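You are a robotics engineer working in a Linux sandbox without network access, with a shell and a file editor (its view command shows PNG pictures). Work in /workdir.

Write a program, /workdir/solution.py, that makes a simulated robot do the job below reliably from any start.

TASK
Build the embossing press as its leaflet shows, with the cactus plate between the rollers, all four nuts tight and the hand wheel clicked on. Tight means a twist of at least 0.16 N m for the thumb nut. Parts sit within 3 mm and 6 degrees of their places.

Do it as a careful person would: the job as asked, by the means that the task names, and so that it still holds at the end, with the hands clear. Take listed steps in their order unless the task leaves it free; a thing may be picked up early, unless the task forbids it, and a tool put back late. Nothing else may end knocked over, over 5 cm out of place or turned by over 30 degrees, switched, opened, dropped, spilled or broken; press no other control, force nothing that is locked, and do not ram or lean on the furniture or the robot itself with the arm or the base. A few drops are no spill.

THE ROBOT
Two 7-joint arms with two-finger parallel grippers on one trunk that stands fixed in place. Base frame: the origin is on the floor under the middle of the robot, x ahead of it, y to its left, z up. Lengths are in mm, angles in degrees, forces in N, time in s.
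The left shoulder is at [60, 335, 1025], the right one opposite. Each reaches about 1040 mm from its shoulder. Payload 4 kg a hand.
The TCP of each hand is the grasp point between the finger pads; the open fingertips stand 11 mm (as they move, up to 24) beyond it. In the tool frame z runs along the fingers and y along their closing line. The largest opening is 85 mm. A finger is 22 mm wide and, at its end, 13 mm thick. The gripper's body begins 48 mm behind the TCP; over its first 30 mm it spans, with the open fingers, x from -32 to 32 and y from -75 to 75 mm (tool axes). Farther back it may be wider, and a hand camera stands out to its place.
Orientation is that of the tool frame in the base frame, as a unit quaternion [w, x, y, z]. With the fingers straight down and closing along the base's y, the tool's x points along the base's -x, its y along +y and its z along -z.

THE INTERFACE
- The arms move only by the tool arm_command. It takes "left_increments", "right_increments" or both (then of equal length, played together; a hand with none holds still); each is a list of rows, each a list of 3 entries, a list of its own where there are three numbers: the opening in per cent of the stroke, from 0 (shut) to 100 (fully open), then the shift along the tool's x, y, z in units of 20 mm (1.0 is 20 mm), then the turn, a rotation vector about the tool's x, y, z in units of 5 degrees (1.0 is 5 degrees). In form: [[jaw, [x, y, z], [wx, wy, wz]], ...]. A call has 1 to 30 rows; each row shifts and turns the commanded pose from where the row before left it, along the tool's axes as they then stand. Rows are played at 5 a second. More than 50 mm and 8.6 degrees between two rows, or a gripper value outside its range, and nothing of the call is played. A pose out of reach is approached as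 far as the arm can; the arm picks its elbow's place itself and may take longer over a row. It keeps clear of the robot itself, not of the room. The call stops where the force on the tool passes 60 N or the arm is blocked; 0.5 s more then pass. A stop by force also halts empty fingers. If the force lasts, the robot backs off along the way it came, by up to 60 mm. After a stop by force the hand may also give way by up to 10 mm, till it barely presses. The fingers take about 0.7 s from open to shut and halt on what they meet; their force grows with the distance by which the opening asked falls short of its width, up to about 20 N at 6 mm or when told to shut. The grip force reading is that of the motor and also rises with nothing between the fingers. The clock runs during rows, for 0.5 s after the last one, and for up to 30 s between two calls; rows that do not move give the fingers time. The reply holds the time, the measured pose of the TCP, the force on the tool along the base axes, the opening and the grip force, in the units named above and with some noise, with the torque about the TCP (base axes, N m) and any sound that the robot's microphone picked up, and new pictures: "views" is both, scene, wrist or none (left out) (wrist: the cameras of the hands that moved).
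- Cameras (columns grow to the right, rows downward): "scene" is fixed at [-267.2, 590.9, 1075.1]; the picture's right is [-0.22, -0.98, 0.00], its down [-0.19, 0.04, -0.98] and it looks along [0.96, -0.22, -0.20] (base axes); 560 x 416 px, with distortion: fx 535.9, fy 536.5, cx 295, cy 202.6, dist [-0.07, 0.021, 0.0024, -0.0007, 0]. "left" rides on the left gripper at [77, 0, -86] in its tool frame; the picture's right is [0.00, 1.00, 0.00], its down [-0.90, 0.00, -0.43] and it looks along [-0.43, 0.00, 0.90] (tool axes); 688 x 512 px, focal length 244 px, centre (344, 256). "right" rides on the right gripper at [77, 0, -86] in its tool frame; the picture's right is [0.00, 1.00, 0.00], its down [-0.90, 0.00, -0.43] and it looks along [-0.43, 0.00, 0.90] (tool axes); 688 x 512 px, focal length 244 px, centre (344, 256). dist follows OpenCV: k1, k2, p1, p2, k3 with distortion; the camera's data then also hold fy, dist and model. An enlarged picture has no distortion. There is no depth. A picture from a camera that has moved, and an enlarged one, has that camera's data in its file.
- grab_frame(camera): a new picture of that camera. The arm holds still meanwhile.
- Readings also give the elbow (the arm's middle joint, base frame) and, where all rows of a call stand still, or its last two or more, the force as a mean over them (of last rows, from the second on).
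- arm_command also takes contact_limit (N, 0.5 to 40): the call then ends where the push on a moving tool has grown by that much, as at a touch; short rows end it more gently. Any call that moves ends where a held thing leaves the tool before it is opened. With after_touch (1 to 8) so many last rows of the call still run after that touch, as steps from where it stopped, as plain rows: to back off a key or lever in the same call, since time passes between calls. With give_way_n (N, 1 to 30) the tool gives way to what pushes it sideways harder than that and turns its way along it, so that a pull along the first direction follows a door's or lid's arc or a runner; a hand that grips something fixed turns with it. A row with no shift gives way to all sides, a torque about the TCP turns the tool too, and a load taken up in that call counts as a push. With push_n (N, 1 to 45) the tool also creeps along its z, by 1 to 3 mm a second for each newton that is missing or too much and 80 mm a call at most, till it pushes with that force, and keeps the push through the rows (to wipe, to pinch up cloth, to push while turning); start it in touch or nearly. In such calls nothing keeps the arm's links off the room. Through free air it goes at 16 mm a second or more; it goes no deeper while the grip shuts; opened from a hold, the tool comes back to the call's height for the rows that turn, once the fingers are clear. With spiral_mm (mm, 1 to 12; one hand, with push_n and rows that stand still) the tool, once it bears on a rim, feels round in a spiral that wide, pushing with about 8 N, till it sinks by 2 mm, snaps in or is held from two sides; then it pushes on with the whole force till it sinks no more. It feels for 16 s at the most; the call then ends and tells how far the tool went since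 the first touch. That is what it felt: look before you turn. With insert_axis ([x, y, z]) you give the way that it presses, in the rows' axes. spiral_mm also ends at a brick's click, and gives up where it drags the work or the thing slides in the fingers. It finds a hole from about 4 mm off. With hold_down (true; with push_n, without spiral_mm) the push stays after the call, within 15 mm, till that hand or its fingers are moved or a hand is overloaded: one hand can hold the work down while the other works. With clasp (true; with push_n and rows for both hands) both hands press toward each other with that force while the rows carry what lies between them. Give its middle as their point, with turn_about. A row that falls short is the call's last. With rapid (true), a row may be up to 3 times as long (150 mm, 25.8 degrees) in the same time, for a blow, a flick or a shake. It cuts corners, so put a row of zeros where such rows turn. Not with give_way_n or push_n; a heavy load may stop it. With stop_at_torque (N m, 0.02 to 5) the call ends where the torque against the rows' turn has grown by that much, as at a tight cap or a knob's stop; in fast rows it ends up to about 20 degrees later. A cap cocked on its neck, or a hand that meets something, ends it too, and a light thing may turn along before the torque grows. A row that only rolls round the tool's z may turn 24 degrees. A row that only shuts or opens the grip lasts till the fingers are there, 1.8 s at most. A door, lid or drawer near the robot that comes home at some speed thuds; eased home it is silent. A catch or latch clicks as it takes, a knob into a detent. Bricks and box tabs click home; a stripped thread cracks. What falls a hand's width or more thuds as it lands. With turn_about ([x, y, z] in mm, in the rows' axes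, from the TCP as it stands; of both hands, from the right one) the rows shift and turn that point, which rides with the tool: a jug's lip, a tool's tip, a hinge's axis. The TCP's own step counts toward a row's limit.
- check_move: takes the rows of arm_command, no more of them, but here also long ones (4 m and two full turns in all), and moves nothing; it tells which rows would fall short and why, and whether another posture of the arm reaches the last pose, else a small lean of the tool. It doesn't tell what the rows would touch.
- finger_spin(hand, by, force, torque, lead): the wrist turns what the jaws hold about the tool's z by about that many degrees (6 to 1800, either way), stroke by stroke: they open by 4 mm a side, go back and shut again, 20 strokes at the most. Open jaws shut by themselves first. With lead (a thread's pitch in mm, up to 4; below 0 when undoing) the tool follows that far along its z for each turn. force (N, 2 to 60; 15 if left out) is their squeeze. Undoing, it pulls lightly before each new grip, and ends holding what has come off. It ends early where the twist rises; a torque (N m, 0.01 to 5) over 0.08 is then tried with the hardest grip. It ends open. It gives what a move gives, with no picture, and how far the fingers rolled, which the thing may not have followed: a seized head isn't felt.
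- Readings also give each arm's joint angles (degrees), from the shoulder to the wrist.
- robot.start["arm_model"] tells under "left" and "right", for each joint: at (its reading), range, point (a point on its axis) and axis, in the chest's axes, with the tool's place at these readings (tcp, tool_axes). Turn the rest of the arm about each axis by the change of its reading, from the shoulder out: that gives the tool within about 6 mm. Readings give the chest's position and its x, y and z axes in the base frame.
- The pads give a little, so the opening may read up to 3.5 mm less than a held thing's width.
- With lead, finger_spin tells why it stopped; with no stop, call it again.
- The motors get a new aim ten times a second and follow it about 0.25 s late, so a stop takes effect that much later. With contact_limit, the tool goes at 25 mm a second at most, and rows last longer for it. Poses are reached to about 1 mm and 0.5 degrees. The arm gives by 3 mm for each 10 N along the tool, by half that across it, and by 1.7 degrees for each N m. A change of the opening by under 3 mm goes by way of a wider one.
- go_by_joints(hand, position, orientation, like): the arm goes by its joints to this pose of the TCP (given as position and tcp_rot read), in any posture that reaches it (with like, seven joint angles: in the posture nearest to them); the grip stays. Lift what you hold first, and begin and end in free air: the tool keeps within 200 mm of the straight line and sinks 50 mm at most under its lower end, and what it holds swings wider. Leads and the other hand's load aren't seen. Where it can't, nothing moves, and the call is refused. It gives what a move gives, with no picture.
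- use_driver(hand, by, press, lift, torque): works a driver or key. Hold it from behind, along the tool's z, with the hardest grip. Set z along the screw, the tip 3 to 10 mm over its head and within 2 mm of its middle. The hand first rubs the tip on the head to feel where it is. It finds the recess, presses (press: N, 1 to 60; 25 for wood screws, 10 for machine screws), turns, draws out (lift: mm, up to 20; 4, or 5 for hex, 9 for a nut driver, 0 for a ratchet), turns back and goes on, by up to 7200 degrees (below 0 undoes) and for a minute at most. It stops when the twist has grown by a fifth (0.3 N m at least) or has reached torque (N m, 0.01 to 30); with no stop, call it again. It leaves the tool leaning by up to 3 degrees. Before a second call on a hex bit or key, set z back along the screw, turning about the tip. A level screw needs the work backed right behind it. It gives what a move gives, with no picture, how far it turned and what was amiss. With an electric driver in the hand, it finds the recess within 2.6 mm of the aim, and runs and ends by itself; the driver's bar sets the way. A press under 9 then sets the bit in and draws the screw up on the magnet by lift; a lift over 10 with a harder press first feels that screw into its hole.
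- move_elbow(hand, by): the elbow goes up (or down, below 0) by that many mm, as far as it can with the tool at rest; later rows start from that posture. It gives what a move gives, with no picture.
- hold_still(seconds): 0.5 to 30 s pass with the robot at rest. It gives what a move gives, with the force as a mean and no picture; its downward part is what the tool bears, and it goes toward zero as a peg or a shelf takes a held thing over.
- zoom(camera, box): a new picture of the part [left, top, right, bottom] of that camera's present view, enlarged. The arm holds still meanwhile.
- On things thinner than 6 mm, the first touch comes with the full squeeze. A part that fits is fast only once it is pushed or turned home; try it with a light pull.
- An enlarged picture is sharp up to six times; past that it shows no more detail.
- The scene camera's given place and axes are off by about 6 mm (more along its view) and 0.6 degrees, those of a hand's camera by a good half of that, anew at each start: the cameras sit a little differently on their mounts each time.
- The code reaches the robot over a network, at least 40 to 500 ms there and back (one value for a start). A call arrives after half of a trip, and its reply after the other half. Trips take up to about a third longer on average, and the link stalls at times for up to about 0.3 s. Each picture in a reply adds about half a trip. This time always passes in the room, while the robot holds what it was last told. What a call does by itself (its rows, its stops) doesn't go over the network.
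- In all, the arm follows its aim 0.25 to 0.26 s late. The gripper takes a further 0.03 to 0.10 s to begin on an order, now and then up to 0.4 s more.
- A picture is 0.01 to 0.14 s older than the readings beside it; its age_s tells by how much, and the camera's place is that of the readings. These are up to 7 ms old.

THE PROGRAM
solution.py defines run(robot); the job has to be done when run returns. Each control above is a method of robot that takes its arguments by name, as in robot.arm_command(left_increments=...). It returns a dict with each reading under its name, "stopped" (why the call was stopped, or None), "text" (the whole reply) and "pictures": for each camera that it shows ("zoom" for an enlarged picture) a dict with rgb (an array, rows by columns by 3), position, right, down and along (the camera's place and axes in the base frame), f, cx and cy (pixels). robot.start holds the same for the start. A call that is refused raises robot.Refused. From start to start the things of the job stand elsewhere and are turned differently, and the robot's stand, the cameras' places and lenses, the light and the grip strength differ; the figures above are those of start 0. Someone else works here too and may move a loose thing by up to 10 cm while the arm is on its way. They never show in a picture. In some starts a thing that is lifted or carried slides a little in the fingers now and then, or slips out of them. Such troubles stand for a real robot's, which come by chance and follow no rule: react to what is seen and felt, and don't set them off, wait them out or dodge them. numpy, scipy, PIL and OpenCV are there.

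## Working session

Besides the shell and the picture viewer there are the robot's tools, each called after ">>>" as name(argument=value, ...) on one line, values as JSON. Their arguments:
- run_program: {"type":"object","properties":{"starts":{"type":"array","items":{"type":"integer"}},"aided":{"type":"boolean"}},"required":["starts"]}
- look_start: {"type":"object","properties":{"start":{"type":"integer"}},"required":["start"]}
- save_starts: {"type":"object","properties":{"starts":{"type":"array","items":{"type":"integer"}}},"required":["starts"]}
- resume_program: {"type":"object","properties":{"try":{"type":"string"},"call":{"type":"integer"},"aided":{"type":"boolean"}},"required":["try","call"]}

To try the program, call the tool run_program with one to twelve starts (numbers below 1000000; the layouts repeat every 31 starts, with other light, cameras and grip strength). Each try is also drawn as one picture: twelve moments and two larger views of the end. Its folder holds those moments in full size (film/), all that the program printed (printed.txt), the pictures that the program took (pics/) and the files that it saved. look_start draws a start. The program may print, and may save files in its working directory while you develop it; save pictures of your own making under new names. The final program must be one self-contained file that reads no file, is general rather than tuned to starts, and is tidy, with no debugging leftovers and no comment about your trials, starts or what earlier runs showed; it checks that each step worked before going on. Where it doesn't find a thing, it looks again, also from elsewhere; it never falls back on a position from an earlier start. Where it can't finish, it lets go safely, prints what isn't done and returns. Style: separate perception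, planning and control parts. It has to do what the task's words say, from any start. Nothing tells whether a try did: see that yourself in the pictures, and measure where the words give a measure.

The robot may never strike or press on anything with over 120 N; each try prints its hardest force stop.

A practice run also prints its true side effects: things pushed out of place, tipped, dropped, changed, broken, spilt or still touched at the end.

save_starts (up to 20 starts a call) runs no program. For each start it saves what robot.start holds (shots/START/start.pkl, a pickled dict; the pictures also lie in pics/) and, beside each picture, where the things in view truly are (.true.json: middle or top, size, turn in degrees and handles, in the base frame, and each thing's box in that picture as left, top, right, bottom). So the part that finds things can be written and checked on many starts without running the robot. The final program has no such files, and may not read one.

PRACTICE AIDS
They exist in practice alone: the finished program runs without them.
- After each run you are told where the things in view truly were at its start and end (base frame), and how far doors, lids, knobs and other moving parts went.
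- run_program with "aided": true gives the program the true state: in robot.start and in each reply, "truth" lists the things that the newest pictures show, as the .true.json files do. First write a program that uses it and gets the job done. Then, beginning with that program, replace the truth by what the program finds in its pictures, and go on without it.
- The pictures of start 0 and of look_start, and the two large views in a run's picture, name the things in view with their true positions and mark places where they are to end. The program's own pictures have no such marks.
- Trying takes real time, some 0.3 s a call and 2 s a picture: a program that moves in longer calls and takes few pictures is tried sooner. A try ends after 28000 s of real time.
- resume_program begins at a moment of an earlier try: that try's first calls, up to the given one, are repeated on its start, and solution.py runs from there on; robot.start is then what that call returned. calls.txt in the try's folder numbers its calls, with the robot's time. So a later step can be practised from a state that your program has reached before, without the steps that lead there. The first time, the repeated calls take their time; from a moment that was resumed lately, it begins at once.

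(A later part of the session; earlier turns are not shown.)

>>> run_program(starts=[93,94,95,96,97,98,99,100,101,102,103,104])

```text
start 93: the program ran to its end; ended at 1612 s after 479 calls; force stops 0; side effects: none; picture: runs/021_start93/film.png
truly, at the start (base frame, mm): brass bearing block middle [429.0, 345.0, 756.0], turned -129.0 degrees; brass bearing block middle [578.0, 229.0, 756.0], turned -50.0 degrees; brass bearing block middle [886.0, 174.0, 756.0], turned 93.0 degrees; brass bearing block middle [721.0, 81.0, 756.0], turned 48.0 degrees; steel roller middle [393.0, 401.0, 761.0], turned -45.0 degrees; black roller middle [353.0, 455.0, 761.0], turned -45.0 degrees; cactus embossing plate middle [635.0, 418.0, 759.0], turned -45.0 degrees; feed table middle [426.0, 563.0, 749.0], turned 159.0 degrees; yellow cap bar middle [688.0, 209.0, 745.0], turned -99.0 degrees; feed table middle [767.0, 185.0, 743.0], turned 140.0 degrees; yellow cap bar middle [386.0, 553.0, 745.0], turned -21.0 degrees; thumb nut middle [601.0, 636.0, 747.0], turned 35.0 degrees; thumb nut middle [465.0, 479.0, 747.0], turned 15.0 degrees; thumb nut middle [448.0, 649.0, 747.0], turned 29.0 degrees; thumb nut middle [531.0, 610.0, 747.0], turned 72.0 degrees; red hand wheel middle [817.0, 242.0, 771.0], turned -45.0 degrees
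truly, at the end (base frame, mm): brass bearing block middle [584.0, 371.0, 766.0], turned 135.0 degrees; brass bearing block middle [527.0, 314.0, 766.0], turned -45.0 degrees; brass bearing block middle [527.0, 314.0, 799.0], turned -45.0 degrees; brass bearing block middle [584.0, 371.0, 799.0], turned -45.0 degrees; steel roller middle [549.0, 337.0, 777.0], turned -45.0 degrees; black roller middle [555.0, 343.0, 809.0], turned -45.0 degrees; cactus embossing plate middle [554.0, 343.0, 793.0], turned -45.0 degrees; feed table middle [596.0, 302.0, 787.0], turned 135.0 degrees; yellow cap bar middle [527.0, 315.0, 820.0], turned -45.0 degrees; feed table middle [515.0, 384.0, 787.0], turned -45.0 degrees; yellow cap bar middle [584.0, 370.0, 820.0], turned -45.0 degrees; thumb nut middle [547.0, 294.0, 832.0], turned -130.0 degrees; thumb nut middle [563.0, 392.0, 832.0], turned -27.0 degrees; thumb nut middle [604.0, 351.0, 832.0], turned -51.0 degrees; thumb nut middle [506.0, 335.0, 832.0], turned 15.0 degrees; red hand wheel middle [508.0, 296.0, 777.0], turned -45.0 degrees
The press is built.

start 94: the program ran to its end; ended at 443 s after 214 calls; force stops 0; side effects: ep table0 is still touched; picture: runs/021_start94/film.png
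truly, at the start (base frame, mm): brass bearing block middle [571.0, -341.0, 756.0], turned 17.0 degrees; brass bearing block middle [591.0, -288.0, 756.0], turned -82.0 degrees; brass bearing block middle [527.0, -95.0, 756.0], turned 35.0 degrees; brass bearing block middle [537.0, -241.0, 756.0], turned 65.0 degrees; steel roller middle [597.0, 83.0, 761.0], turned -111.0 degrees; black roller middle [630.0, 141.0, 761.0], turned -111.0 degrees; cactus embossing plate middle [743.0, -83.0, 759.0], turned -95.0 degrees; feed table middle [786.0, 176.0, 757.0], turned 82.0 degrees; yellow cap bar middle [604.0, -403.0, 751.0], turned 130.0 degrees; feed table middle [596.0, -446.0, 743.0], turned 62.0 degrees; yellow cap bar middle [842.0, 263.0, 745.0], turned -168.0 degrees; thumb nut middle [874.0, 163.0, 747.0], turned 10.0 degrees; thumb nut middle [761.0, 145.0, 747.0], turned 23.0 degrees; thumb nut middle [756.0, 262.0, 747.0], turned -36.0 degrees; red hand wheel middle [767.0, -382.0, 771.0], turned -101.0 degrees; picket fence middle [558.0, 535.0, 780.0], turned -90.0 degrees
truly, at the end (base frame, mm): brass bearing block middle [675.0, -100.0, 799.0], turned 90.0 degrees; brass bearing block middle [595.0, -100.0, 799.0], turned 90.0 degrees; brass bearing block middle [595.0, -100.0, 766.0], turned 90.0 degrees; brass bearing block middle [675.0, -100.0, 766.0], turned 90.0 degrees; steel roller middle [626.0, -99.0, 777.0], turned -90.0 degrees; black roller middle [631.0, 141.0, 761.0], turned -111.0 degrees; cactus embossing plate middle [743.0, -83.0, 759.0], turned -95.0 degrees; feed table middle [291.0, 529.0, 1072.0], turned 131.0 degrees; yellow cap bar middle [650.0, -306.0, 745.0], turned 180.0 degrees; feed table middle [596.0, -446.0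, 743.0], turned 62.0 degrees; yellow cap bar middle [842.0, 263.0, 745.0], turned -168.0 degrees; thumb nut middle [874.0, 163.0, 747.0], turned 10.0 degrees; thumb nut middle [761.0, 145.0, 747.0], turned 23.0 degrees; thumb nut middle [756.0, 262.0, 747.0], turned -36.0 degrees; thumb nut middle [800.0, 190.0, 747.0], turned -1.0 degrees; red hand wheel middle [767.0, -382.0, 771.0], turned -101.0 degrees

start 95: the program ran to its end; ended at 2385 s after 799 calls; force stops 0; side effects: none; picture: runs/021_start95/film.png
truly, at the start (base frame, mm): brass bearing block middle [584.0, -446.0, 756.0], turned -171.0 degrees; brass bearing block middle [587.0, -288.0, 756.0], turned -115.0 degrees; brass bearing block middle [576.0, -223.0, 756.0], turned -27.0 degrees; brass bearing block middle [824.0, -444.0, 756.0], turned 160.0 degrees; steel roller middle [583.0, 94.0, 761.0], turned -76.0 degrees; black roller middle [576.0, 160.0, 761.0], turned -76.0 degrees; cactus embossing plate middle [750.0, -100.0, 759.0], turned -90.0 degrees; feed table middle [909.0, 178.0, 743.0], turned -116.0 degrees; yellow cap bar middle [672.0, -269.0, 751.0], turned 172.0 degrees; feed table middle [686.0, -284.0, 743.0], turned -77.0 degrees; yellow cap bar middle [547.0, -82.0, 745.0], turned 137.0 degrees; thumb nut middle [682.0, 207.0, 747.0], turned 5.0 degrees; thumb nut middle [756.0, 133.0, 747.0], turned -21.0 degrees; thumb nut middle [751.0, 224.0, 747.0], turned -4.0 degrees; thumb nut middle [692.0, 99.0, 747.0], turned 12.0 degrees; red hand wheel middle [667.0, -429.0, 771.0], turned -117.0 degrees
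truly, at the end (base frame, mm): brass bearing block middle [675.0, -100.0, 799.0], turned -90.0 degrees; brass bearing block middle [675.0, -100.0, 766.0], turned -90.0 degrees; brass bearing block middle [595.0, -100.0, 766.0], turned 90.0 degrees; brass bearing block middle [595.0, -100.0, 799.0], turned -90.0 degrees; steel roller middle [625.0, -100.0, 777.0], turned -90.0 degrees; black roller middle [635.0, -100.0, 809.0], turned -90.0 degrees; cactus embossing plate middle [635.0, -100.0, 793.0], turned -90.0 degrees; feed table middle [635.0, -158.0, 787.0], turned -90.0 degrees; yellow cap bar middle [674.0, -100.0, 820.0], turned -90.0 degrees; feed table middle [635.0, -42.0, 787.0], turned -90.0 degrees; yellow cap bar middle [596.0, -100.0, 820.0], turned -90.0 degrees; thumb nut middle [595.0, -71.0, 832.0], turned 41.0 degrees; thumb nut middle [675.0, -129.0, 832.0], turned -72.0 degrees; thumb nut middle [595.0, -129.0, 832.0], turned -145.0 degrees; thumb nut middle [675.0, -71.0, 832.0], turned -52.0 degrees; red hand wheel middle [564.0, -259.0, 751.0], turned -90.0 degrees
solution.py:2356: UserWarning: Gimbal lock detected. Setting third angle to zero since it is not possible to uniquely determine all angles.
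  self.handler.relay(thing, transfer)

start 96: the program ran to its end; ended at 1915 s after 506 calls; force stops 0; side effects: none; picture: runs/021_start96/film.png
truly, at the start (base frame, mm): brass bearing block middle [736.0, 84.0, 756.0], turned -117.0 degrees; brass bearing block middle [905.0, 150.0, 756.0], turned -22.0 degrees; brass bearing block middle [622.0, 156.0, 756.0], turned -100.0 degrees; brass bearing block middle [666.0, 85.0, 756.0], turned -34.0 degrees; steel roller middle [431.0, 433.0, 761.0], turned -36.0 degrees; black roller middle [383.0, 480.0, 761.0], turned -36.0 degrees; cactus embossing plate middle [672.0, 389.0, 759.0], turned -45.0 degrees; feed table middle [564.0, 667.0, 751.0], turned 38.0 degrees; yellow cap bar middle [716.0, 204.0, 745.0], turned 97.0 degrees; feed table middle [692.0, 240.0, 753.0], turned -114.0 degrees; yellow cap bar middle [473.0, 729.0, 745.0], turned -140.0 degrees; thumb nut middle [449.0, 583.0, 747.0], turned 33.0 degrees; thumb nut middle [489.0, 539.0, 747.0], turned -128.0 degrees; thumb nut middle [503.0, 669.0, 751.0], turned 63.0 degrees; thumb nut middle [550.0, 620.0, 747.0], turned 55.0 degrees; red hand wheel middle [856.0, 199.0, 771.0], turned -51.0 degrees
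truly, at the end (base frame, mm): brass bearing block middle [619.0, 336.0, 799.0], turned -45.0 degrees; brass bearing block middle [563.0, 279.0, 799.0], turned 135.0 degrees; brass bearing block middle [619.0, 336.0, 766.0], turned -45.0 degrees; brass bearing block middle [563.0, 279.0, 766.0], turned -45.0 degrees; steel roller middle [585.0, 301.0, 777.0], turned -45.0 degrees; black roller middle [591.0, 307.0, 809.0], turned -45.0 degrees; cactus embossing plate middle [590.0, 309.0, 793.0], turned -46.0 degrees; feed table middle [550.0, 348.0, 787.0], turned -45.0 degrees; yellow cap bar middle [563.0, 279.0, 820.0], turned 134.0 degrees; feed table middle [631.0, 266.0, 787.0], turned -45.0 degrees; yellow cap bar middle [618.0, 336.0, 820.0], turned 135.0 degrees; thumb nut middle [639.0, 315.0, 832.0], turned -21.0 degrees; thumb nut middle [598.0, 356.0, 832.0], turned -179.0 degrees; thumb nut middle [542.0, 300.0, 832.0], turned 43.0 degrees; thumb nut middle [583.0, 259.0, 832.0], turned -74.0 degrees; red hand wheel middle [544.0, 260.0, 777.0], turned -45.0 degrees
The press is built.

start 97: the program ran to its end; ended at 2665 s after 664 calls; force stops 1, the hardest at 60 N; side effects: none; picture: runs/021_start97/film.png
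truly, at the start (base frame, mm): brass bearing block middle [692.0, 274.0, 756.0], turned -64.0 degrees; brass bearing block middle [562.0, 258.0, 756.0], turned 105.0 degrees; brass bearing block middle [659.0, 175.0, 756.0], turned 24.0 degrees; brass bearing block middle [712.0, 142.0, 756.0], turned -141.0 degrees; steel roller middle [368.0, 541.0, 761.0], turned -36.0 degrees; black roller middle [320.0, 587.0, 761.0], turned -36.0 degrees; cactus embossing plate middle [571.0, 486.0, 759.0], turned 131.0 degrees; feed table middle [450.0, 758.0, 750.0], turned -109.0 degrees; yellow cap bar middle [877.0, 343.0, 745.0], turned 58.0 degrees; feed table middle [596.0, 338.0, 748.0], turned -138.0 degrees; yellow cap bar middle [302.0, 672.0, 745.0], turned 31.0 degrees; thumb nut middle [325.0, 759.0, 747.0], turned 52.0 degrees; thumb nut middle [377.0, 671.0, 747.0], turned 28.0 degrees; thumb nut middle [414.0, 768.0, 750.0], turned 51.0 degrees; thumb nut middle [427.0, 712.0, 747.0], turned 44.0 degrees; red hand wheel middle [749.0, 232.0, 771.0], turned -42.0 degrees
truly, at the end (base frame, mm): brass bearing block middle [456.0, 385.0, 766.0], turned -45.0 degrees; brass bearing block middle [513.0, 442.0, 766.0], turned 135.0 degrees; brass bearing block middle [457.0, 385.0, 799.0], turned -45.0 degrees; brass bearing block middle [513.0, 442.0, 799.0], turned 135.0 degrees; steel roller middle [478.0, 407.0, 777.0], turned -45.0 degrees; black roller middle [485.0, 414.0, 809.0], turned -45.0 degrees; cactus embossing plate middle [486.0, 412.0, 793.0], turned -45.0 degrees; feed table middle [525.0, 373.0, 787.0], turned -45.0 degrees; yellow cap bar middle [457.0, 385.0, 820.0], turned -45.0 degrees; feed table middle [444.0, 454.0, 787.0],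 turned -45.0 degrees; yellow cap bar middle [513.0, 441.0, 820.0], turned -45.0 degrees; thumb nut middle [533.0, 421.0, 832.0], turned -2.0 degrees; thumb nut middle [492.0, 462.0, 832.0], turned -32.0 degrees; thumb nut middle [436.0, 406.0, 832.0], turned -31.0 degrees; thumb nut middle [428.0, 710.0, 747.0], turned 44.0 degrees; red hand wheel middle [749.0, 232.0, 771.0], turned -42.0 degrees

start 98: the program ran to its end; ended at 746 s after 390 calls; force stops 0; side effects: none; picture: runs/021_start98/film.png
truly, at the start (base frame, mm): brass bearing block middle [289.0, -633.0, 756.0], turned 51.0 degrees; brass bearing block middle [346.0, -788.0, 756.0], turned 116.0 degrees; brass bearing block middle [221.0, -571.0, 756.0], turned 6.0 degrees; brass bearing block middle [398.0, -582.0, 756.0], turned -173.0 degrees; steel roller middle [552.0, -287.0, 761.0], turned -138.0 degrees; black roller middle [608.0, -250.0, 761.0], turned -138.0 degrees; cactus embossing plate middle [525.0, -534.0, 759.0], turned -136.0 degrees; feed table middle [410.0, -362.0, 743.0], turned -129.0 degrees; yellow cap bar middle [190.0, -656.0, 745.0], turned -73.0 degrees; feed table middle [407.0, -764.0, 743.0], turned 136.0 degrees; yellow cap bar middle [555.0, -428.0, 745.0], turned -136.0 degrees; thumb nut middle [665.0, -360.0, 747.0], turned -47.0 degrees; thumb nut middle [700.0, -311.0, 747.0], turned -25.0 degrees; thumb nut middle [813.0, -390.0, 747.0], turned -41.0 degrees; thumb nut middle [758.0, -326.0, 747.0], turned 106.0 degrees; red hand wheel middle [323.0, -709.0, 771.0], turned -143.0 degrees
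truly, at the end (base frame, mm): brass bearing block middle [421.0, -421.0, 766.0], turned -135.0 degrees; brass bearing block middle [421.0, -421.0, 799.0], turned -135.0 degrees; brass bearing block middle [478.0, -477.0, 766.0], turned 45.0 degrees; brass bearing block middle [478.0, -478.0, 799.0], turned -135.0 degrees; steel roller middle [443.0, -442.0, 777.0], turned -135.0 degrees; black roller middle [449.0, -449.0, 809.0], turned -135.0 degrees; cactus embossing plate middle [450.0, -449.0, 793.0], turned -135.0 degrees; feed table middle [408.0, -491.0, 787.0], turned 45.0 degrees; yellow cap bar middle [190.0, -656.0, 745.0], turned -73.0 degrees; feed table middle [490.0, -408.0, 787.0], turned -135.0 degrees; yellow cap bar middle [477.0, -476.0, 820.0], turned -135.0 degrees; thumb nut middle [665.0, -360.0, 747.0], turned -47.0 degrees; thumb nut middle [700.0, -311.0, 747.0], turned -25.0 degrees; thumb nut middle [813.0, -390.0, 747.0], turned -41.0 degrees; thumb nut middle [758.0, -326.0, 747.0], turned 106.0 degrees; red hand wheel middle [323.0, -709.0, 771.0], turned -143.0 degrees

start 99: the program ran to its end; ended at 2003 s after 569 calls; force stops 0; side effects: none; picture: runs/021_start99/film.png
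truly, at the start (base frame, mm): brass bearing block middle [553.0, 293.0, 756.0], turned -137.0 degrees; brass bearing block middle [624.0, 230.0, 756.0], turned 172.0 degrees; brass bearing block middle [715.0, 216.0, 756.0], turned 147.0 degrees; brass bearing block middle [486.0, 390.0, 756.0], turned 159.0 degrees; steel roller middle [441.0, 516.0, 761.0], turned -39.0 degrees; black roller middle [395.0, 565.0, 761.0], turned -39.0 degrees; cactus embossing plate middle [637.0, 495.0, 759.0], turned -45.0 degrees; feed table middle [482.0, 851.0, 743.0], turned 67.0 degrees; yellow cap bar middle [860.0, 251.0, 745.0], turned 44.0 degrees; feed table middle [698.0, 330.0, 743.0], turned 106.0 degrees; yellow cap bar middle [579.0, 801.0, 745.0], turned -52.0 degrees; thumb nut middle [405.0, 714.0, 747.0], turned -64.0 degrees; thumb nut middle [453.0, 655.0, 747.0], turned 17.0 degrees; thumb nut middle [455.0, 750.0, 747.0], turned 22.0 degrees; thumb nut middle [507.0, 690.0, 747.0], turned -4.0 degrees; red hand wheel middle [820.0, 311.0, 771.0], turned -43.0 degrees
truly, at the end (base frame, mm): brass bearing block middle [584.0, 442.0, 766.0], turned 135.0 degrees; brass bearing block middle [527.0, 385.0, 766.0], turned 135.0 degrees; brass bearing block middle [527.0, 385.0, 799.0], turned 135.0 degrees; brass bearing block middle [584.0, 442.0, 799.0], turned -45.0 degrees; steel roller middle [549.0, 408.0, 777.0], turned -45.0 degrees; black roller middle [555.0, 414.0, 809.0], turned -45.0 degrees; cactus embossing plate middle [552.0, 412.0, 793.0], turned -44.0 degrees; feed table middle [514.0, 455.0, 787.0], turned -45.0 degrees; yellow cap bar middle [527.0, 386.0, 820.0], turned -45.0 degrees; feed table middle [596.0, 373.0, 787.0],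 turned 136.0 degrees; yellow cap bar middle [583.0, 442.0, 820.0], turned -45.0 degrees; thumb nut middle [604.0, 421.0, 832.0], turned -97.0 degrees; thumb nut middle [563.0, 462.0, 832.0], turned -35.0 degrees; thumb nut middle [547.0, 365.0, 832.0], turned -52.0 degrees; thumb nut middle [506.0, 406.0, 832.0], turned -64.0 degrees; red hand wheel middle [508.0, 367.0, 777.0], turned -45.0 degrees
The press is built.

start 100: the program ran to its end; ended at 353 s after 186 calls; force stops 0; side effects: ep block0 on the floor; picture: runs/021_start100/film.png
truly, at the start (base frame, mm): brass bearing block middle [543.0, -159.0, 756.0], turned 73.0 degrees; brass bearing block middle [690.0, -468.0, 756.0], turned 17.0 degrees; brass bearing block middle [650.0, -296.0, 756.0], turned -180.0 degrees; brass bearing block middle [568.0, -293.0, 756.0], turned 23.0 degrees; steel roller middle [611.0, 28.0, 761.0], turned -92.0 degrees; black roller middle [623.0, 93.0, 761.0], turned -92.0 degrees; cactus embossing plate middle [734.0, -122.0, 759.0], turned -89.0 degrees; feed table middle [758.0, 122.0, 750.0], turned 5.0 degrees; yellow cap bar middle [575.0, -414.0, 745.0], turned 115.0 degrees; feed table middle [559.0, -405.0, 753.0], turned -146.0 degrees; yellow cap bar middle [926.0, 186.0, 745.0], turned -142.0 degrees; thumb nut middle [777.0, 216.0, 747.0], turned -8.0 degrees; thumb nut middle [710.0, 149.0, 747.0], turned 21.0 degrees; thumb nut middle [835.0, 183.0, 747.0], turned -15.0 degrees; thumb nut middle [866.0, 114.0, 747.0], turned -11.0 degrees; red hand wheel middle [716.0, -399.0, 771.0], turned -97.0 degrees
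truly, at the end (base frame, mm): brass bearing block middle [393.0, 363.0, 16.0], turned -144.0 degrees; brass bearing block middle [690.0, -468.0, 756.0], turned 17.0 degrees; brass bearing block middle [595.0, -150.0, 766.0], turned -90.0 degrees; brass bearing block middle [675.0, -150.0, 766.0], turned 90.0 degrees; steel roller middle [626.0, -150.0, 777.0], turned -90.0 degrees; black roller middle [623.0, 91.0, 761.0], turned -91.0 degrees; cactus embossing plate middle [734.0, -122.0, 759.0], turned -89.0 degrees; feed table middle [758.0, 122.0, 750.0], turned 5.0 degrees; yellow cap bar middle [575.0, -414.0, 745.0], turned 115.0 degrees; feed table middle [559.0, -405.0, 753.0], turned -146.0 degrees; yellow cap bar middle [926.0, 186.0, 745.0], turned -142.0 degrees; thumb nut middle [777.0, 216.0, 747.0], turned -8.0 degrees; thumb nut middle [710.0, 149.0, 747.0], turned 21.0 degrees; thumb nut middle [835.0, 183.0, 747.0], turned -15.0 degrees; thumb nut middle [866.0, 114.0, 747.0], turned -11.0 degrees; red hand wheel middle [716.0, -399.0, 771.0], turned -97.0 degrees

start 101: the program ran to its end; ended at 812 s after 345 calls; force stops 0; side effects: none; picture: runs/021_start101/film.png
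truly, at the start (base frame, mm): brass bearing block middle [296.0, -541.0, 756.0], turned 102.0 degrees; brass bearing block middle [351.0, -862.0, 756.0], turned -71.0 degrees; brass bearing block middle [296.0, -628.0, 756.0], turned 36.0 degrees; brass bearing block middle [245.0, -660.0, 756.0], turned 76.0 degrees; steel roller middle [489.0, -319.0, 761.0], turned -150.0 degrees; black roller middle [551.0, -294.0, 761.0], turned -150.0 degrees; cactus embossing plate middle [481.0, -565.0, 759.0], turned -131.0 degrees; feed table middle [669.0, -337.0, 752.0], turned 52.0 degrees; yellow cap bar middle [208.0, -741.0, 745.0], turned -56.0 degrees; feed table middle [152.0, -628.0, 743.0], turned 24.0 degrees; yellow cap bar middle [841.0, -371.0, 745.0], turned 141.0 degrees; thumb nut middle [728.0, -361.0, 747.0], turned -67.0 degrees; thumb nut middle [672.0, -375.0, 747.0], turned -68.0 degrees; thumb nut middle [765.0, -496.0, 747.0], turned -46.0 degrees; thumb nut middle [746.0, -423.0, 747.0], turned -144.0 degrees; red hand wheel middle [326.0, -800.0, 771.0], turned -118.0 degrees
truly, at the end (base frame, mm): brass bearing block middle [443.0, -512.0, 766.0], turned -135.0 degrees; brass bearing block middle [385.0, -456.0, 799.0], turned 45.0 degrees; brass bearing block middle [386.0, -456.0, 766.0], turned 45.0 degrees; brass bearing block middle [442.0, -513.0, 799.0], turned -135.0 degrees; steel roller middle [408.0, -477.0, 777.0], turned -135.0 degrees; black roller middle [414.0, -484.0, 809.0], turned -135.0 degrees; cactus embossing plate middle [415.0, -484.0, 793.0], turned -135.0 degrees; feed table middle [454.0, -443.0, 787.0], turned -135.0 degrees; yellow cap bar middle [208.0, -741.0, 745.0], turned -56.0 degrees; feed table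 middle [373.0, -525.0, 787.0], turned -135.0 degrees; yellow cap bar middle [441.0, -513.0, 820.0], turned -135.0 degrees; thumb nut middle [728.0, -361.0, 747.0], turned -67.0 degrees; thumb nut middle [672.0, -375.0, 747.0], turned -68.0 degrees; thumb nut middle [765.0, -496.0, 747.0], turned -46.0 degrees; thumb nut middle [746.0, -423.0, 747.0], turned -144.0 degrees; red hand wheel middle [326.0, -800.0, 771.0], turned -118.0 degrees

start 102: the program ran to its end; ended at 915 s after 306 calls; force stops 0; side effects: none; picture: runs/021_start102/film.png
truly, at the start (base frame, mm): brass bearing block middle [389.0, 502.0, 756.0], turned 14.0 degrees; brass bearing block middle [641.0, 315.0, 756.0], turned 5.0 degrees; brass bearing block middle [709.0, 329.0, 756.0], turned 10.0 degrees; brass bearing block middle [588.0, 270.0, 756.0], turned -58.0 degrees; steel roller middle [332.0, 561.0, 761.0], turned -41.0 degrees; black roller middle [288.0, 611.0, 761.0], turned -41.0 degrees; cactus embossing plate middle [597.0, 536.0, 759.0], turned -43.0 degrees; feed table middle [483.0, 846.0, 751.0], turned 154.0 degrees; yellow cap bar middle [690.0, 167.0, 745.0], turned -45.0 degrees; feed table middle [765.0, 220.0, 743.0], turned -138.0 degrees; yellow cap bar middle [375.0, 680.0, 745.0], turned 164.0 degrees; thumb nut middle [403.0, 756.0, 747.0], turned 48.0 degrees; thumb nut middle [443.0, 721.0, 747.0], turned 37.0 degrees; thumb nut middle [369.0, 815.0, 747.0], turned 61.0 degrees; thumb nut middle [498.0, 803.0, 747.0], turned -101.0 degrees; red hand wheel middle [805.0, 343.0, 771.0], turned -33.0 degrees
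truly, at the end (base frame, mm): brass bearing block middle [549.0, 477.0, 766.0], turned -45.0 degrees; brass bearing block middle [549.0, 477.0, 799.0], turned -45.0 degrees; brass bearing block middle [492.0, 420.0, 799.0], turned -45.0 degrees; brass bearing block middle [491.0, 420.0, 766.0], turned -45.0 degrees; steel roller middle [514.0, 443.0, 777.0], turned -45.0 degrees; black roller middle [288.0, 611.0, 761.0], turned -41.0 degrees; cactus embossing plate middle [520.0, 449.0, 793.0], turned -45.0 degrees; feed table middle [479.0, 490.0, 787.0], turned 135.0 degrees; yellow cap bar middle [690.0, 167.0, 745.0], turned -45.0 degrees; yellow cap bar middle [375.0, 680.0, 745.0], turned 164.0 degrees; thumb nut middle [403.0, 756.0, 747.0], turned 48.0 degrees; thumb nut middle [443.0, 721.0, 747.0], turned 37.0 degrees; thumb nut middle [369.0, 815.0, 747.0], turned 61.0 degrees; thumb nut middle [498.0, 803.0, 747.0], turned -101.0 degrees; red hand wheel middle [805.0, 343.0, 771.0], turned -33.0 degrees; door middle [334.0, -334.0, 999.0], turned to 0.0 degrees (shut 0.0, open 100.0)
truly, parts that move: door turns from 0 (shut) to 100 (open) degrees: 0 at the start, 0 to 0 on the way, 0 at the end

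start 103: the program ran to its end; ended at 1830 s after 436 calls; force stops 0; side effects: none; picture: runs/021_start103/film.png
truly, at the start (base frame, mm): brass bearing block middle [641.0, 203.0, 756.0], turned 148.0 degrees; brass bearing block middle [798.0, 188.0, 756.0], turned -76.0 degrees; brass bearing block middle [487.0, 361.0, 756.0], turned -81.0 degrees; brass bearing block middle [641.0, 418.0, 756.0], turned -34.0 degrees; steel roller middle [415.0, 563.0, 761.0], turned -16.0 degrees; black roller middle [355.0, 590.0, 761.0], turned -16.0 degrees; cactus embossing plate middle [624.0, 510.0, 759.0], turned 137.0 degrees; feed table middle [412.0, 760.0, 752.0], turned 55.0 degrees; yellow cap bar middle [561.0, 285.0, 745.0], turned 144.0 degrees; feed table middle [716.0, 226.0, 743.0], turned -137.0 degrees; yellow cap bar middle [524.0, 837.0, 745.0], turned -129.0 degrees; thumb nut middle [524.0, 774.0, 747.0], turned 46.0 degrees; thumb nut middle [446.0, 674.0, 747.0], turned -119.0 degrees; thumb nut middle [396.0, 783.0, 747.0], turned 68.0 degrees; thumb nut middle [473.0, 713.0, 747.0], turned 54.0 degrees; red hand wheel middle [808.0, 299.0, 771.0], turned -44.0 degrees
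truly, at the end (base frame, mm): brass bearing block middle [584.0, 442.0, 799.0], turned 135.0 degrees; brass bearing block middle [527.0, 385.0, 799.0], turned 135.0 degrees; brass bearing block middle [584.0, 442.0, 766.0], turned -45.0 degrees; brass bearing block middle [527.0, 385.0, 766.0], turned -45.0 degrees; steel roller middle [548.0, 407.0, 777.0], turned -45.0 degrees; black roller middle [555.0, 413.0, 809.0], turned -45.0 degrees; cactus embossing plate middle [556.0, 414.0, 793.0], turned -46.0 degrees; feed table middle [596.0, 373.0, 787.0], turned 135.0 degrees; yellow cap bar middle [527.0, 386.0, 820.0], turned 135.0 degrees; feed table middle [514.0, 454.0, 787.0], turned 135.0 degrees; yellow cap bar middle [583.0, 442.0, 820.0], turned 135.0 degrees; thumb nut middle [506.0, 406.0, 832.0], turned -99.0 degrees; thumb nut middle [563.0, 462.0, 832.0], turned -177.0 degrees; thumb nut middle [396.0, 783.0, 747.0], turned 68.0 degrees; thumb nut middle [604.0, 421.0, 832.0], turned -5.0 degrees; red hand wheel middle [808.0, 299.0, 771.0], turned -44.0 degrees

start 104: the program ran to its end; ended at 480 s after 301 calls; force stops 0; side effects: ep bar0 is still touched; picture: runs/021_start104/film.png
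truly, at the start (base frame, mm): brass bearing block middle [564.0, 299.0, 756.0], turned 95.0 degrees; brass bearing block middle [624.0, 213.0, 756.0], turned -88.0 degrees; brass bearing block middle [759.0, 189.0, 756.0], turned 28.0 degrees; brass bearing block middle [684.0, 204.0, 756.0], turned -153.0 degrees; steel roller middle [431.0, 485.0, 761.0], turned -56.0 degrees; black roller middle [402.0, 545.0, 761.0], turned -56.0 degrees; cactus embossing plate middle [653.0, 454.0, 759.0], turned -49.0 degrees; feed table middle [525.0, 744.0, 743.0], turned -14.0 degrees; yellow cap bar middle [926.0, 278.0, 745.0], turned 137.0 degrees; feed table middle [755.0, 337.0, 759.0], turned -49.0 degrees; yellow cap bar middle [542.0, 800.0, 745.0], turned -20.0 degrees; thumb nut middle [430.0, 715.0, 747.0], turned 51.0 degrees; thumb nut middle [472.0, 628.0, 747.0], turned 38.0 degrees; thumb nut middle [476.0, 763.0, 747.0], turned 39.0 degrees; thumb nut middle [484.0, 694.0, 747.0], turned 30.0 degrees; red hand wheel middle [835.0, 211.0, 771.0], turned -47.0 degrees
truly, at the end (base frame, mm): brass bearing block middle [619.0, 407.0, 766.0], turned 135.0 degrees; brass bearing block middle [562.0, 350.0, 766.0], turned -45.0 degrees; brass bearing block middle [563.0, 350.0, 799.0], turned -45.0 degrees; brass bearing block middle [619.0, 406.0, 799.0], turned 135.0 degrees; steel roller middle [584.0, 372.0, 777.0], turned -45.0 degrees; black roller middle [591.0, 378.0, 809.0], turned -45.0 degrees; cactus embossing plate middle [591.0, 377.0, 793.0], turned -45.0 degrees; feed table middle [632.0, 337.0, 787.0], turned 135.0 degrees; yellow cap bar middle [304.0, 540.0, 1064.0], turned 41.0 degrees; feed table middle [550.0, 420.0, 787.0], turned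 -45.0 degrees; yellow cap bar middle [618.0, 407.0, 820.0], turned -45.0 degrees; thumb nut middle [430.0, 715.0, 747.0], turned 51.0 degrees; thumb nut middle [472.0, 628.0, 747.0], turned 38.0 degrees; thumb nut middle [476.0, 763.0, 747.0], turned 39.0 degrees; thumb nut middle [484.0, 694.0, 747.0], turned 30.0 degrees; red hand wheel middle [835.0, 211.0, 771.0], turned -47.0 degrees
```

```bash
cd /workdir; for s in 93 94 95 96 97 98 99 100 101 102 103 104; do echo "== $s $(grep -c STEP runs/021_start$s/log.txt) $(tail -1 runs/021_start$s/log.txt)"; grep -A12 "PRINT\|Traceback" runs/021_start$s/log.txt | grep "PRINT\|Error\|Traceback" | grep -v "Not done" | uniq -c | head -20; done
```

```text
== 93 20 real 2265.0363626480103 cpu 154.856338243
      1 PRINT back cap bar: the cap bar has left the hand
      1 PRINT The press is built.
== 94 17 real 665.3581314086914 cpu 70.342749284
      2 PRINT right feed table: the left arm can't go on
      9 PRINT right feed table: the left arm finds no clear way
      2 PRINT the left arm finds no clear way
== 95 38 real 3393.880675315857 cpu 337.257713516
      1 PRINT right feed table: the feed table has left the hand
      1 PRINT thumb nut 1: the thumb nut can't be taken hold of
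      1 PRINT thumb nut 4: the thumb nut has left the hand
      1 PRINT hand wheel: the right arm was stopped on its way
      2 PRINT hand wheel: the hand wheel didn't come up
      1 PRINT hand wheel: the right arm was stopped on its way
      1 PRINT hand wheel: the hand wheel didn't come up
== 96 21 real 2616.5318791866302 cpu 154.251144843
      1 PRINT back cap bar: the left arm was stopped on its way
      1 PRINT The press is built.
== 97 37 real 14833.446506500244 cpu 11621.18978792
      1 PRINT upper back block: the bearing block is no longer where it was
      1 PRINT right feed table: the fingers didn't close on the feed table
      1 PRINT left feed table: the fingers didn't close on the feed table
      1 PRINT cactus plate: the left arm was stopped on its way
      1 PRINT thumb nut 1: the thumb nut can't be taken hold of
      1 PRINT thumb nut 2: the thumb nut has left the hand
     12 PRINT thumb nut 4: the thumb nut can't be taken hold of
== 98 25 real 1290.1021826267242 cpu 144.031756106
      1 PRINT back cap bar: the left arm finds no clear way
     12 PRINT front cap bar: the left arm finds no clear way
== 99 24 real 3091.7806560993195 cpu 321.981227299
      2 PRINT front cap bar: the left arm was stopped on its way
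      1 PRINT thumb nut 2: the thumb nut can't be taken hold of
      1 PRINT The press is built.
== 100 18 real 750.4343581199646 cpu 159.983524435
      1 PRINT lower back block: the right arm can't go on
      1 PRINT lower back block: the right arm was stopped on its way
      1 PRINT steel roller: the steel roller has left the hand
      1 PRINT upper back block: the right arm can't go on
     11 PRINT upper back block: the right arm finds no clear way
      2 PRINT the right arm finds no clear way
      1 PRINT the right arm was stopped on its way
== 101 26 real 1398.1733965873718 cpu 178.184072921
      1 PRINT back cap bar: the cap bar can't be taken hold of
      1 PRINT back cap bar: the fingers met something on their way to the cap bar
      1 PRINT back cap bar: the cap bar can't be taken hold of
     12 PRINT front cap bar: the cap bar can't be taken hold of
== 102 22 real 1790.111456155777 cpu 494.598575276
     12 PRINT black roller: the black roller can't be taken hold of
== 103 30 real 3819.785840511322 cpu 1543.207688022
      1 PRINT back cap bar: the cap bar is no longer where it was
      1 PRINT thumb nut 1: the thumb nut can't be taken hold of
     12 PRINT thumb nut 4: the thumb nut can't be taken hold of
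== 104 22 real 979.1153512001038 cpu 101.976542183
      1 PRINT front cap bar: the left arm can't go on
     11 PRINT front cap bar: the left arm finds no clear way
      2 PRINT the left arm finds no clear way
```

```bash
cd /workdir; for s in 94 100 104 98; do echo "=== $s"; grep -n -B3 -A1 "^refused" runs/021_start$s/log.txt | cut -c1-330 | head -16; done; for s in 95 96 97 99 100; do echo "=== $s";  grep -B2 "PRINT.*stopped on its way" runs/021_start$s/log.txt | cut -c1-430 | grep -v "^--\|PRINT"; done
```

```text
=== 94
402-in hand [0.5 -0.7 0.5 -0.7 0.4 0.7] 0.9251866013278208 119
403-route [-276.2 151.8 132.5 81.8 -22.8 179.5] [220.6 -80.5 132.5 59.5 -23.2 179.5] [222.8 -78.9 47.5 59.5 -23.2 179.5]
404-#175 go_by_joints {'hand': 'left'} t=413.5 r2.3 c64 [787.5, 176.0, 872.2] F[0.0, -0.8, -0.6] T[-0.01, 0.0, -0.03] gap 79.9 j7 -5.3 j6 44.3 
405:refused it found no way there; nothing moved
406-PRINT right feed table: the left arm can't go on
407-STEP right feed table 175
408-route [220.6 -80.5 132.5 59.5 -23.2 179.5] [222.8 -78.9 47.5 59.5 -23.2 179.5]
409:refused it found no way there; nothing moved
410-route [220.6 -80.5 132.5 59.5 -23.2 179.5] [222.8 -78.9 47.5 59.5 -23.2 179.5]
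411:refused it found no way there; nothing moved
412-route [-260.0 -40.0 132.5 81.8 -22.8 179.5] [220.6 -80.5 132.5 59.5 -23.2 179.5] [222.8 -78.9 47.5 59.5 -23.2 179.5]
413-#176 go_by_joints {'hand': 'left'} t=418.4 r3.4 c64 [595.2, 161.4, 872.2] F[-0.3, 0.9, -0.1] T[0.02, -0.02, 0.0] gap 79.9 j7 -17.9 j6 22.6 
414:refused it found no way there; nothing moved
415-PRINT right feed table: the left arm can't go on
416-STEP right feed table 176
417-route [220.6 -80.5 132.5 59.5 -23.2 179.5] [222.8 -78.9 47.5 59.5 -23.2 179.5]
=== 100
148-route [18.9 -95.8 159.6 -16.9 22.4 -180.0] [18.9 -40.0 159.6 -16.9 22.4 -180.0] [-10.9 39.9 159.6 179.9 22.6 -179.9] [-10.9 39.9 128.6 179.9 22.6 -179.9]
149-#33 go_by_joints {'hand': 'right'} t=105.5 r3.3 c46 [539.5, -169.2, 900.7] F[-1.0, 0.0, 0.0] T[-0.03, 0.01, 0.01] gap 18.7 j7 -91.1 j6 45.0 
150-#34 go_by_joints {'hand': 'right'} t=106.9 r1.9 c46 [595.4, -169.2, 899.6] F[-0.4, 0.5, -1.4] T[-0.03, 0.0, -0.03] gap 18.7 j7 -94.2 j6 49.9 
151:refused it found no way there; nothing moved
152-PRINT lower back block: the right arm can't go on
--
420-#142 zoom {} t=None r1.8 c152  
421-in hand [-0.0 -0.1 0.0 0.3 0.2 0.1] 0.9125414262699806 66
422-route [-124.4 -106.1 56.6 59.3 -60.1 -179.6]
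423:refused it found no way there; nothing moved
424-route [-124.8 -91.0 81.6 -158.6 30.1 179.9] [-124.4 -106.1 56.6 59.3 -60.1 -179.6]
425-#143 go_by_joints {'hand': 'right'} t=336.5 r1.9 c152 [543.3, -26.5, 821.5] F[0.6, -0.1, 0.1] T[-0.01, -0.02, 0.0] gap 28.2 j7 53.0 j6 74.2 
426:refused it found no way there; nothing moved
427-PRINT upper back block: the right arm can't go on
428-STEP upper back block 143
429-route [-124.4 -106.1 56.6 59.3 -60.1 -179.6]
=== 104
593-in hand [-0.1 -0.4 0.3 -1.1 0.1 0.0] 0.9232529952108525 53
594-route [120.0 -40.0 247.1 -162.9 38.0 179.7] [143.1 -87.2 57.1 -31.0 37.4 -180.0]
595-#260 go_by_joints {'hand': 'left'} t=463.7 r6.6 c95 [647.3, 263.8, 987.6] F[0.4, -0.7, -0.3] T[-0.03, 0.02, 0.02] gap 16.0 j7 -115.3 j6 27.7 
596:refused it found no way there; nothing moved
597-PRINT front cap bar: the left arm can't go on
598-STEP front cap bar 260
599-route [143.1 -87.2 57.1 -31.0 37.4 -180.0]
600:refused it found no way there; nothing moved
601-route [143.1 -87.2 57.1 -31.0 37.4 -180.0]
602:refused it found no way there; nothing moved
603-route [143.1 -87.2 82.1 -31.0 37.4 -180.0] [143.1 -87.2 57.1 -31.0 37.4 -180.0]
604:refused it found no way there; nothing moved
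605-PRINT front cap bar: the left arm finds no clear way
606-STEP front cap bar 260
607-route [143.1 -87.2 57.1 -31.0 37.4 -180.0]
608:refused it found no way there; nothing moved
=== 98
619-route [167.2 -47.2 345.0 95.0 0.0 180.0]
620-#270 go_by_joints {'hand': 'right'} t=526.0 r6.5 c101 [297.4, -534.0, 1086.2] F[-0.1, 0.2, -0.2] T[0.0, 0.03, -0.01] gap 85.2 j7 0.6 j6 80.6 
621-route [291.9 -108.0 50.2 62.0 -52.5 179.8]
622:refused it found no way there; nothing moved
623-route [291.9 -108.0 50.2 62.0 -52.5 179.8]
624:refused it found no way there; nothing moved
625-route [291.9 -108.0 50.2 62.0 -52.5 179.8]
626:refused it found no way there; nothing moved
627-PRINT back cap bar: the left arm finds no clear way
--
677-route [167.2 -47.2 345.0 95.0 0.0 180.0]
678-#296 go_by_joints {'hand': 'right'} t=577.9 r6.8 c108 [296.6, -535.3, 1085.6] F[-0.2, -0.6, -1.0] T[0.02, 0.01, 0.02] gap 84.8 j7 1.1 j6 80.8 
679-route [292.1 -107.4 50.4 61.9 -52.7 -179.9]
680:refused it found no way there; nothing moved
681-route [292.1 -107.4 50.4 61.9 -52.7 -179.9]
682:refused it found no way there; nothing moved
=== 95
route [235.7 -12.2 98.7 81.7 -7.9 -171.3] [-11.5 -119.4 128.7 89.6 -13.2 153.7] [0.4 -98.1 52.3 89.9 -8.0 -180.0]
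#594 go_by_joints {'hand': 'right'} t=1982.2 r12.4 c278 [623.5, -335.1, 837.8] F[-0.6, -0.4, -0.5] T[0.02, 0.0, 0.0] gap 0.0 j7 5.4 j6 42.1 stopped (right hand): the held thing left the tool; the commanded pose is now the measured one
route [161.9 -83.3 182.4 104.9 -26.0 -179.8] [161.6 -81.5 55.8 104.9 -26.0 -179.8]
#768 go_by_joints {'hand': 'right'} t=2310.6 r1.8 c324 [564.3, -258.2, 792.5] F[0.7, 0.5, 0.8] T[-0.01, -0.02, 0.02] gap 0.0 j7 -6.4 j6 44.6 stopped (right hand): the held thing left the tool; the commanded pose is now the measured one
=== 96
#281 go_by_joints {'hand': 'left'} t=503.6 r4.5 c109 [378.8, 462.4, 884.8] F[0.1, 0.0, -0.5] T[-0.02, -0.03, 0.01] gap 0.0 j7 -41.5 j6 34.4 heard: thud
#282 go_by_joints {'hand': 'left'} t=504.6 r1.1 c109 [379.7, 462.6, 884.3] F[-0.9, 0.5, -0.7] T[0.04, 0.0, -0.02] gap 0.0 j7 -41.3 j6 34.4 stopped (left hand): the held thing left the tool; the commanded pose is now the measured one
=== 97
route [66.3 108.5 153.5 -3.7 0.2 -179.8] [-58.2 -0.6 153.5 -179.6 0.1 179.7] [-58.2 -0.6 103.2 -179.6 0.1 179.7]
#266 go_by_joints {'hand': 'left'} t=601.0 r2.7 c106 [608.5, 443.4, 894.0] F[0.8, 0.8, 0.8] T[0.0, 0.01, 0.0] gap 0.1 j7 59.5 j6 64.0 stops so far: 1, the hardest at 60 N | stopped (left hand): the held thing left the tool; the commanded pose is now the measured one
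=== 99
route [191.1 -96.6 57.6 -89.7 37.9 -179.9]
#348 go_by_joints {'hand': 'left'} t=772.8 r2.7 c154 [671.7, 206.1, 792.1] F[0.3, -1.3, -0.4] T[0.1, -0.01, 0.05] gap 0.0 j7 64.6 j6 40.1 stopped (left hand): the held thing left the tool; the commanded pose is now the measured one
route [308.1 31.0 108.8 87.4 -14.8 179.9] [-29.7 -41.3 149.6 0.5 -25.8 -179.7]
#364 go_by_joints {'hand': 'left'} t=802.6 r1.3 c157 [794.6, 215.5, 797.4] F[-0.7, -0.6, 0.4] T[-0.01, -0.04, 0.03] gap 0.0 j7 -58.8 j6 67.0 stopped (left hand): the held thing left the tool; the commanded pose is now the measured one
=== 100
route [-119.5 -82.2 159.6 119.9 22.6 -179.9] [-120.5 -80.6 74.6 119.9 22.6 -179.9]
#35 go_by_joints {'hand': 'right'} t=112.1 r7.2 c46 [566.4, -44.4, 894.3] F[-0.4, 1.8, 0.7] T[-0.14, -0.08, 0.04] gap 0.1 j7 -16.8 j6 107.6 heard: thud | stopped (right hand): the held thing left the tool; the commanded pose is now the measured one
route [183.4 -266.0 345.0 89.7 0.0 -180.0]
#144 go_by_joints {'hand': 'right'} t=352.4 r5.1 c160 [488.8, -254.9, 1012.0] F[-0.7, -2.3, 2.6] T[0.25, -0.1, -0.04] gap 0.0 j7 28.9 j6 84.0 heard: thud | stopped (right hand): the held thing left the tool; the commanded pose is now the measured one
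```

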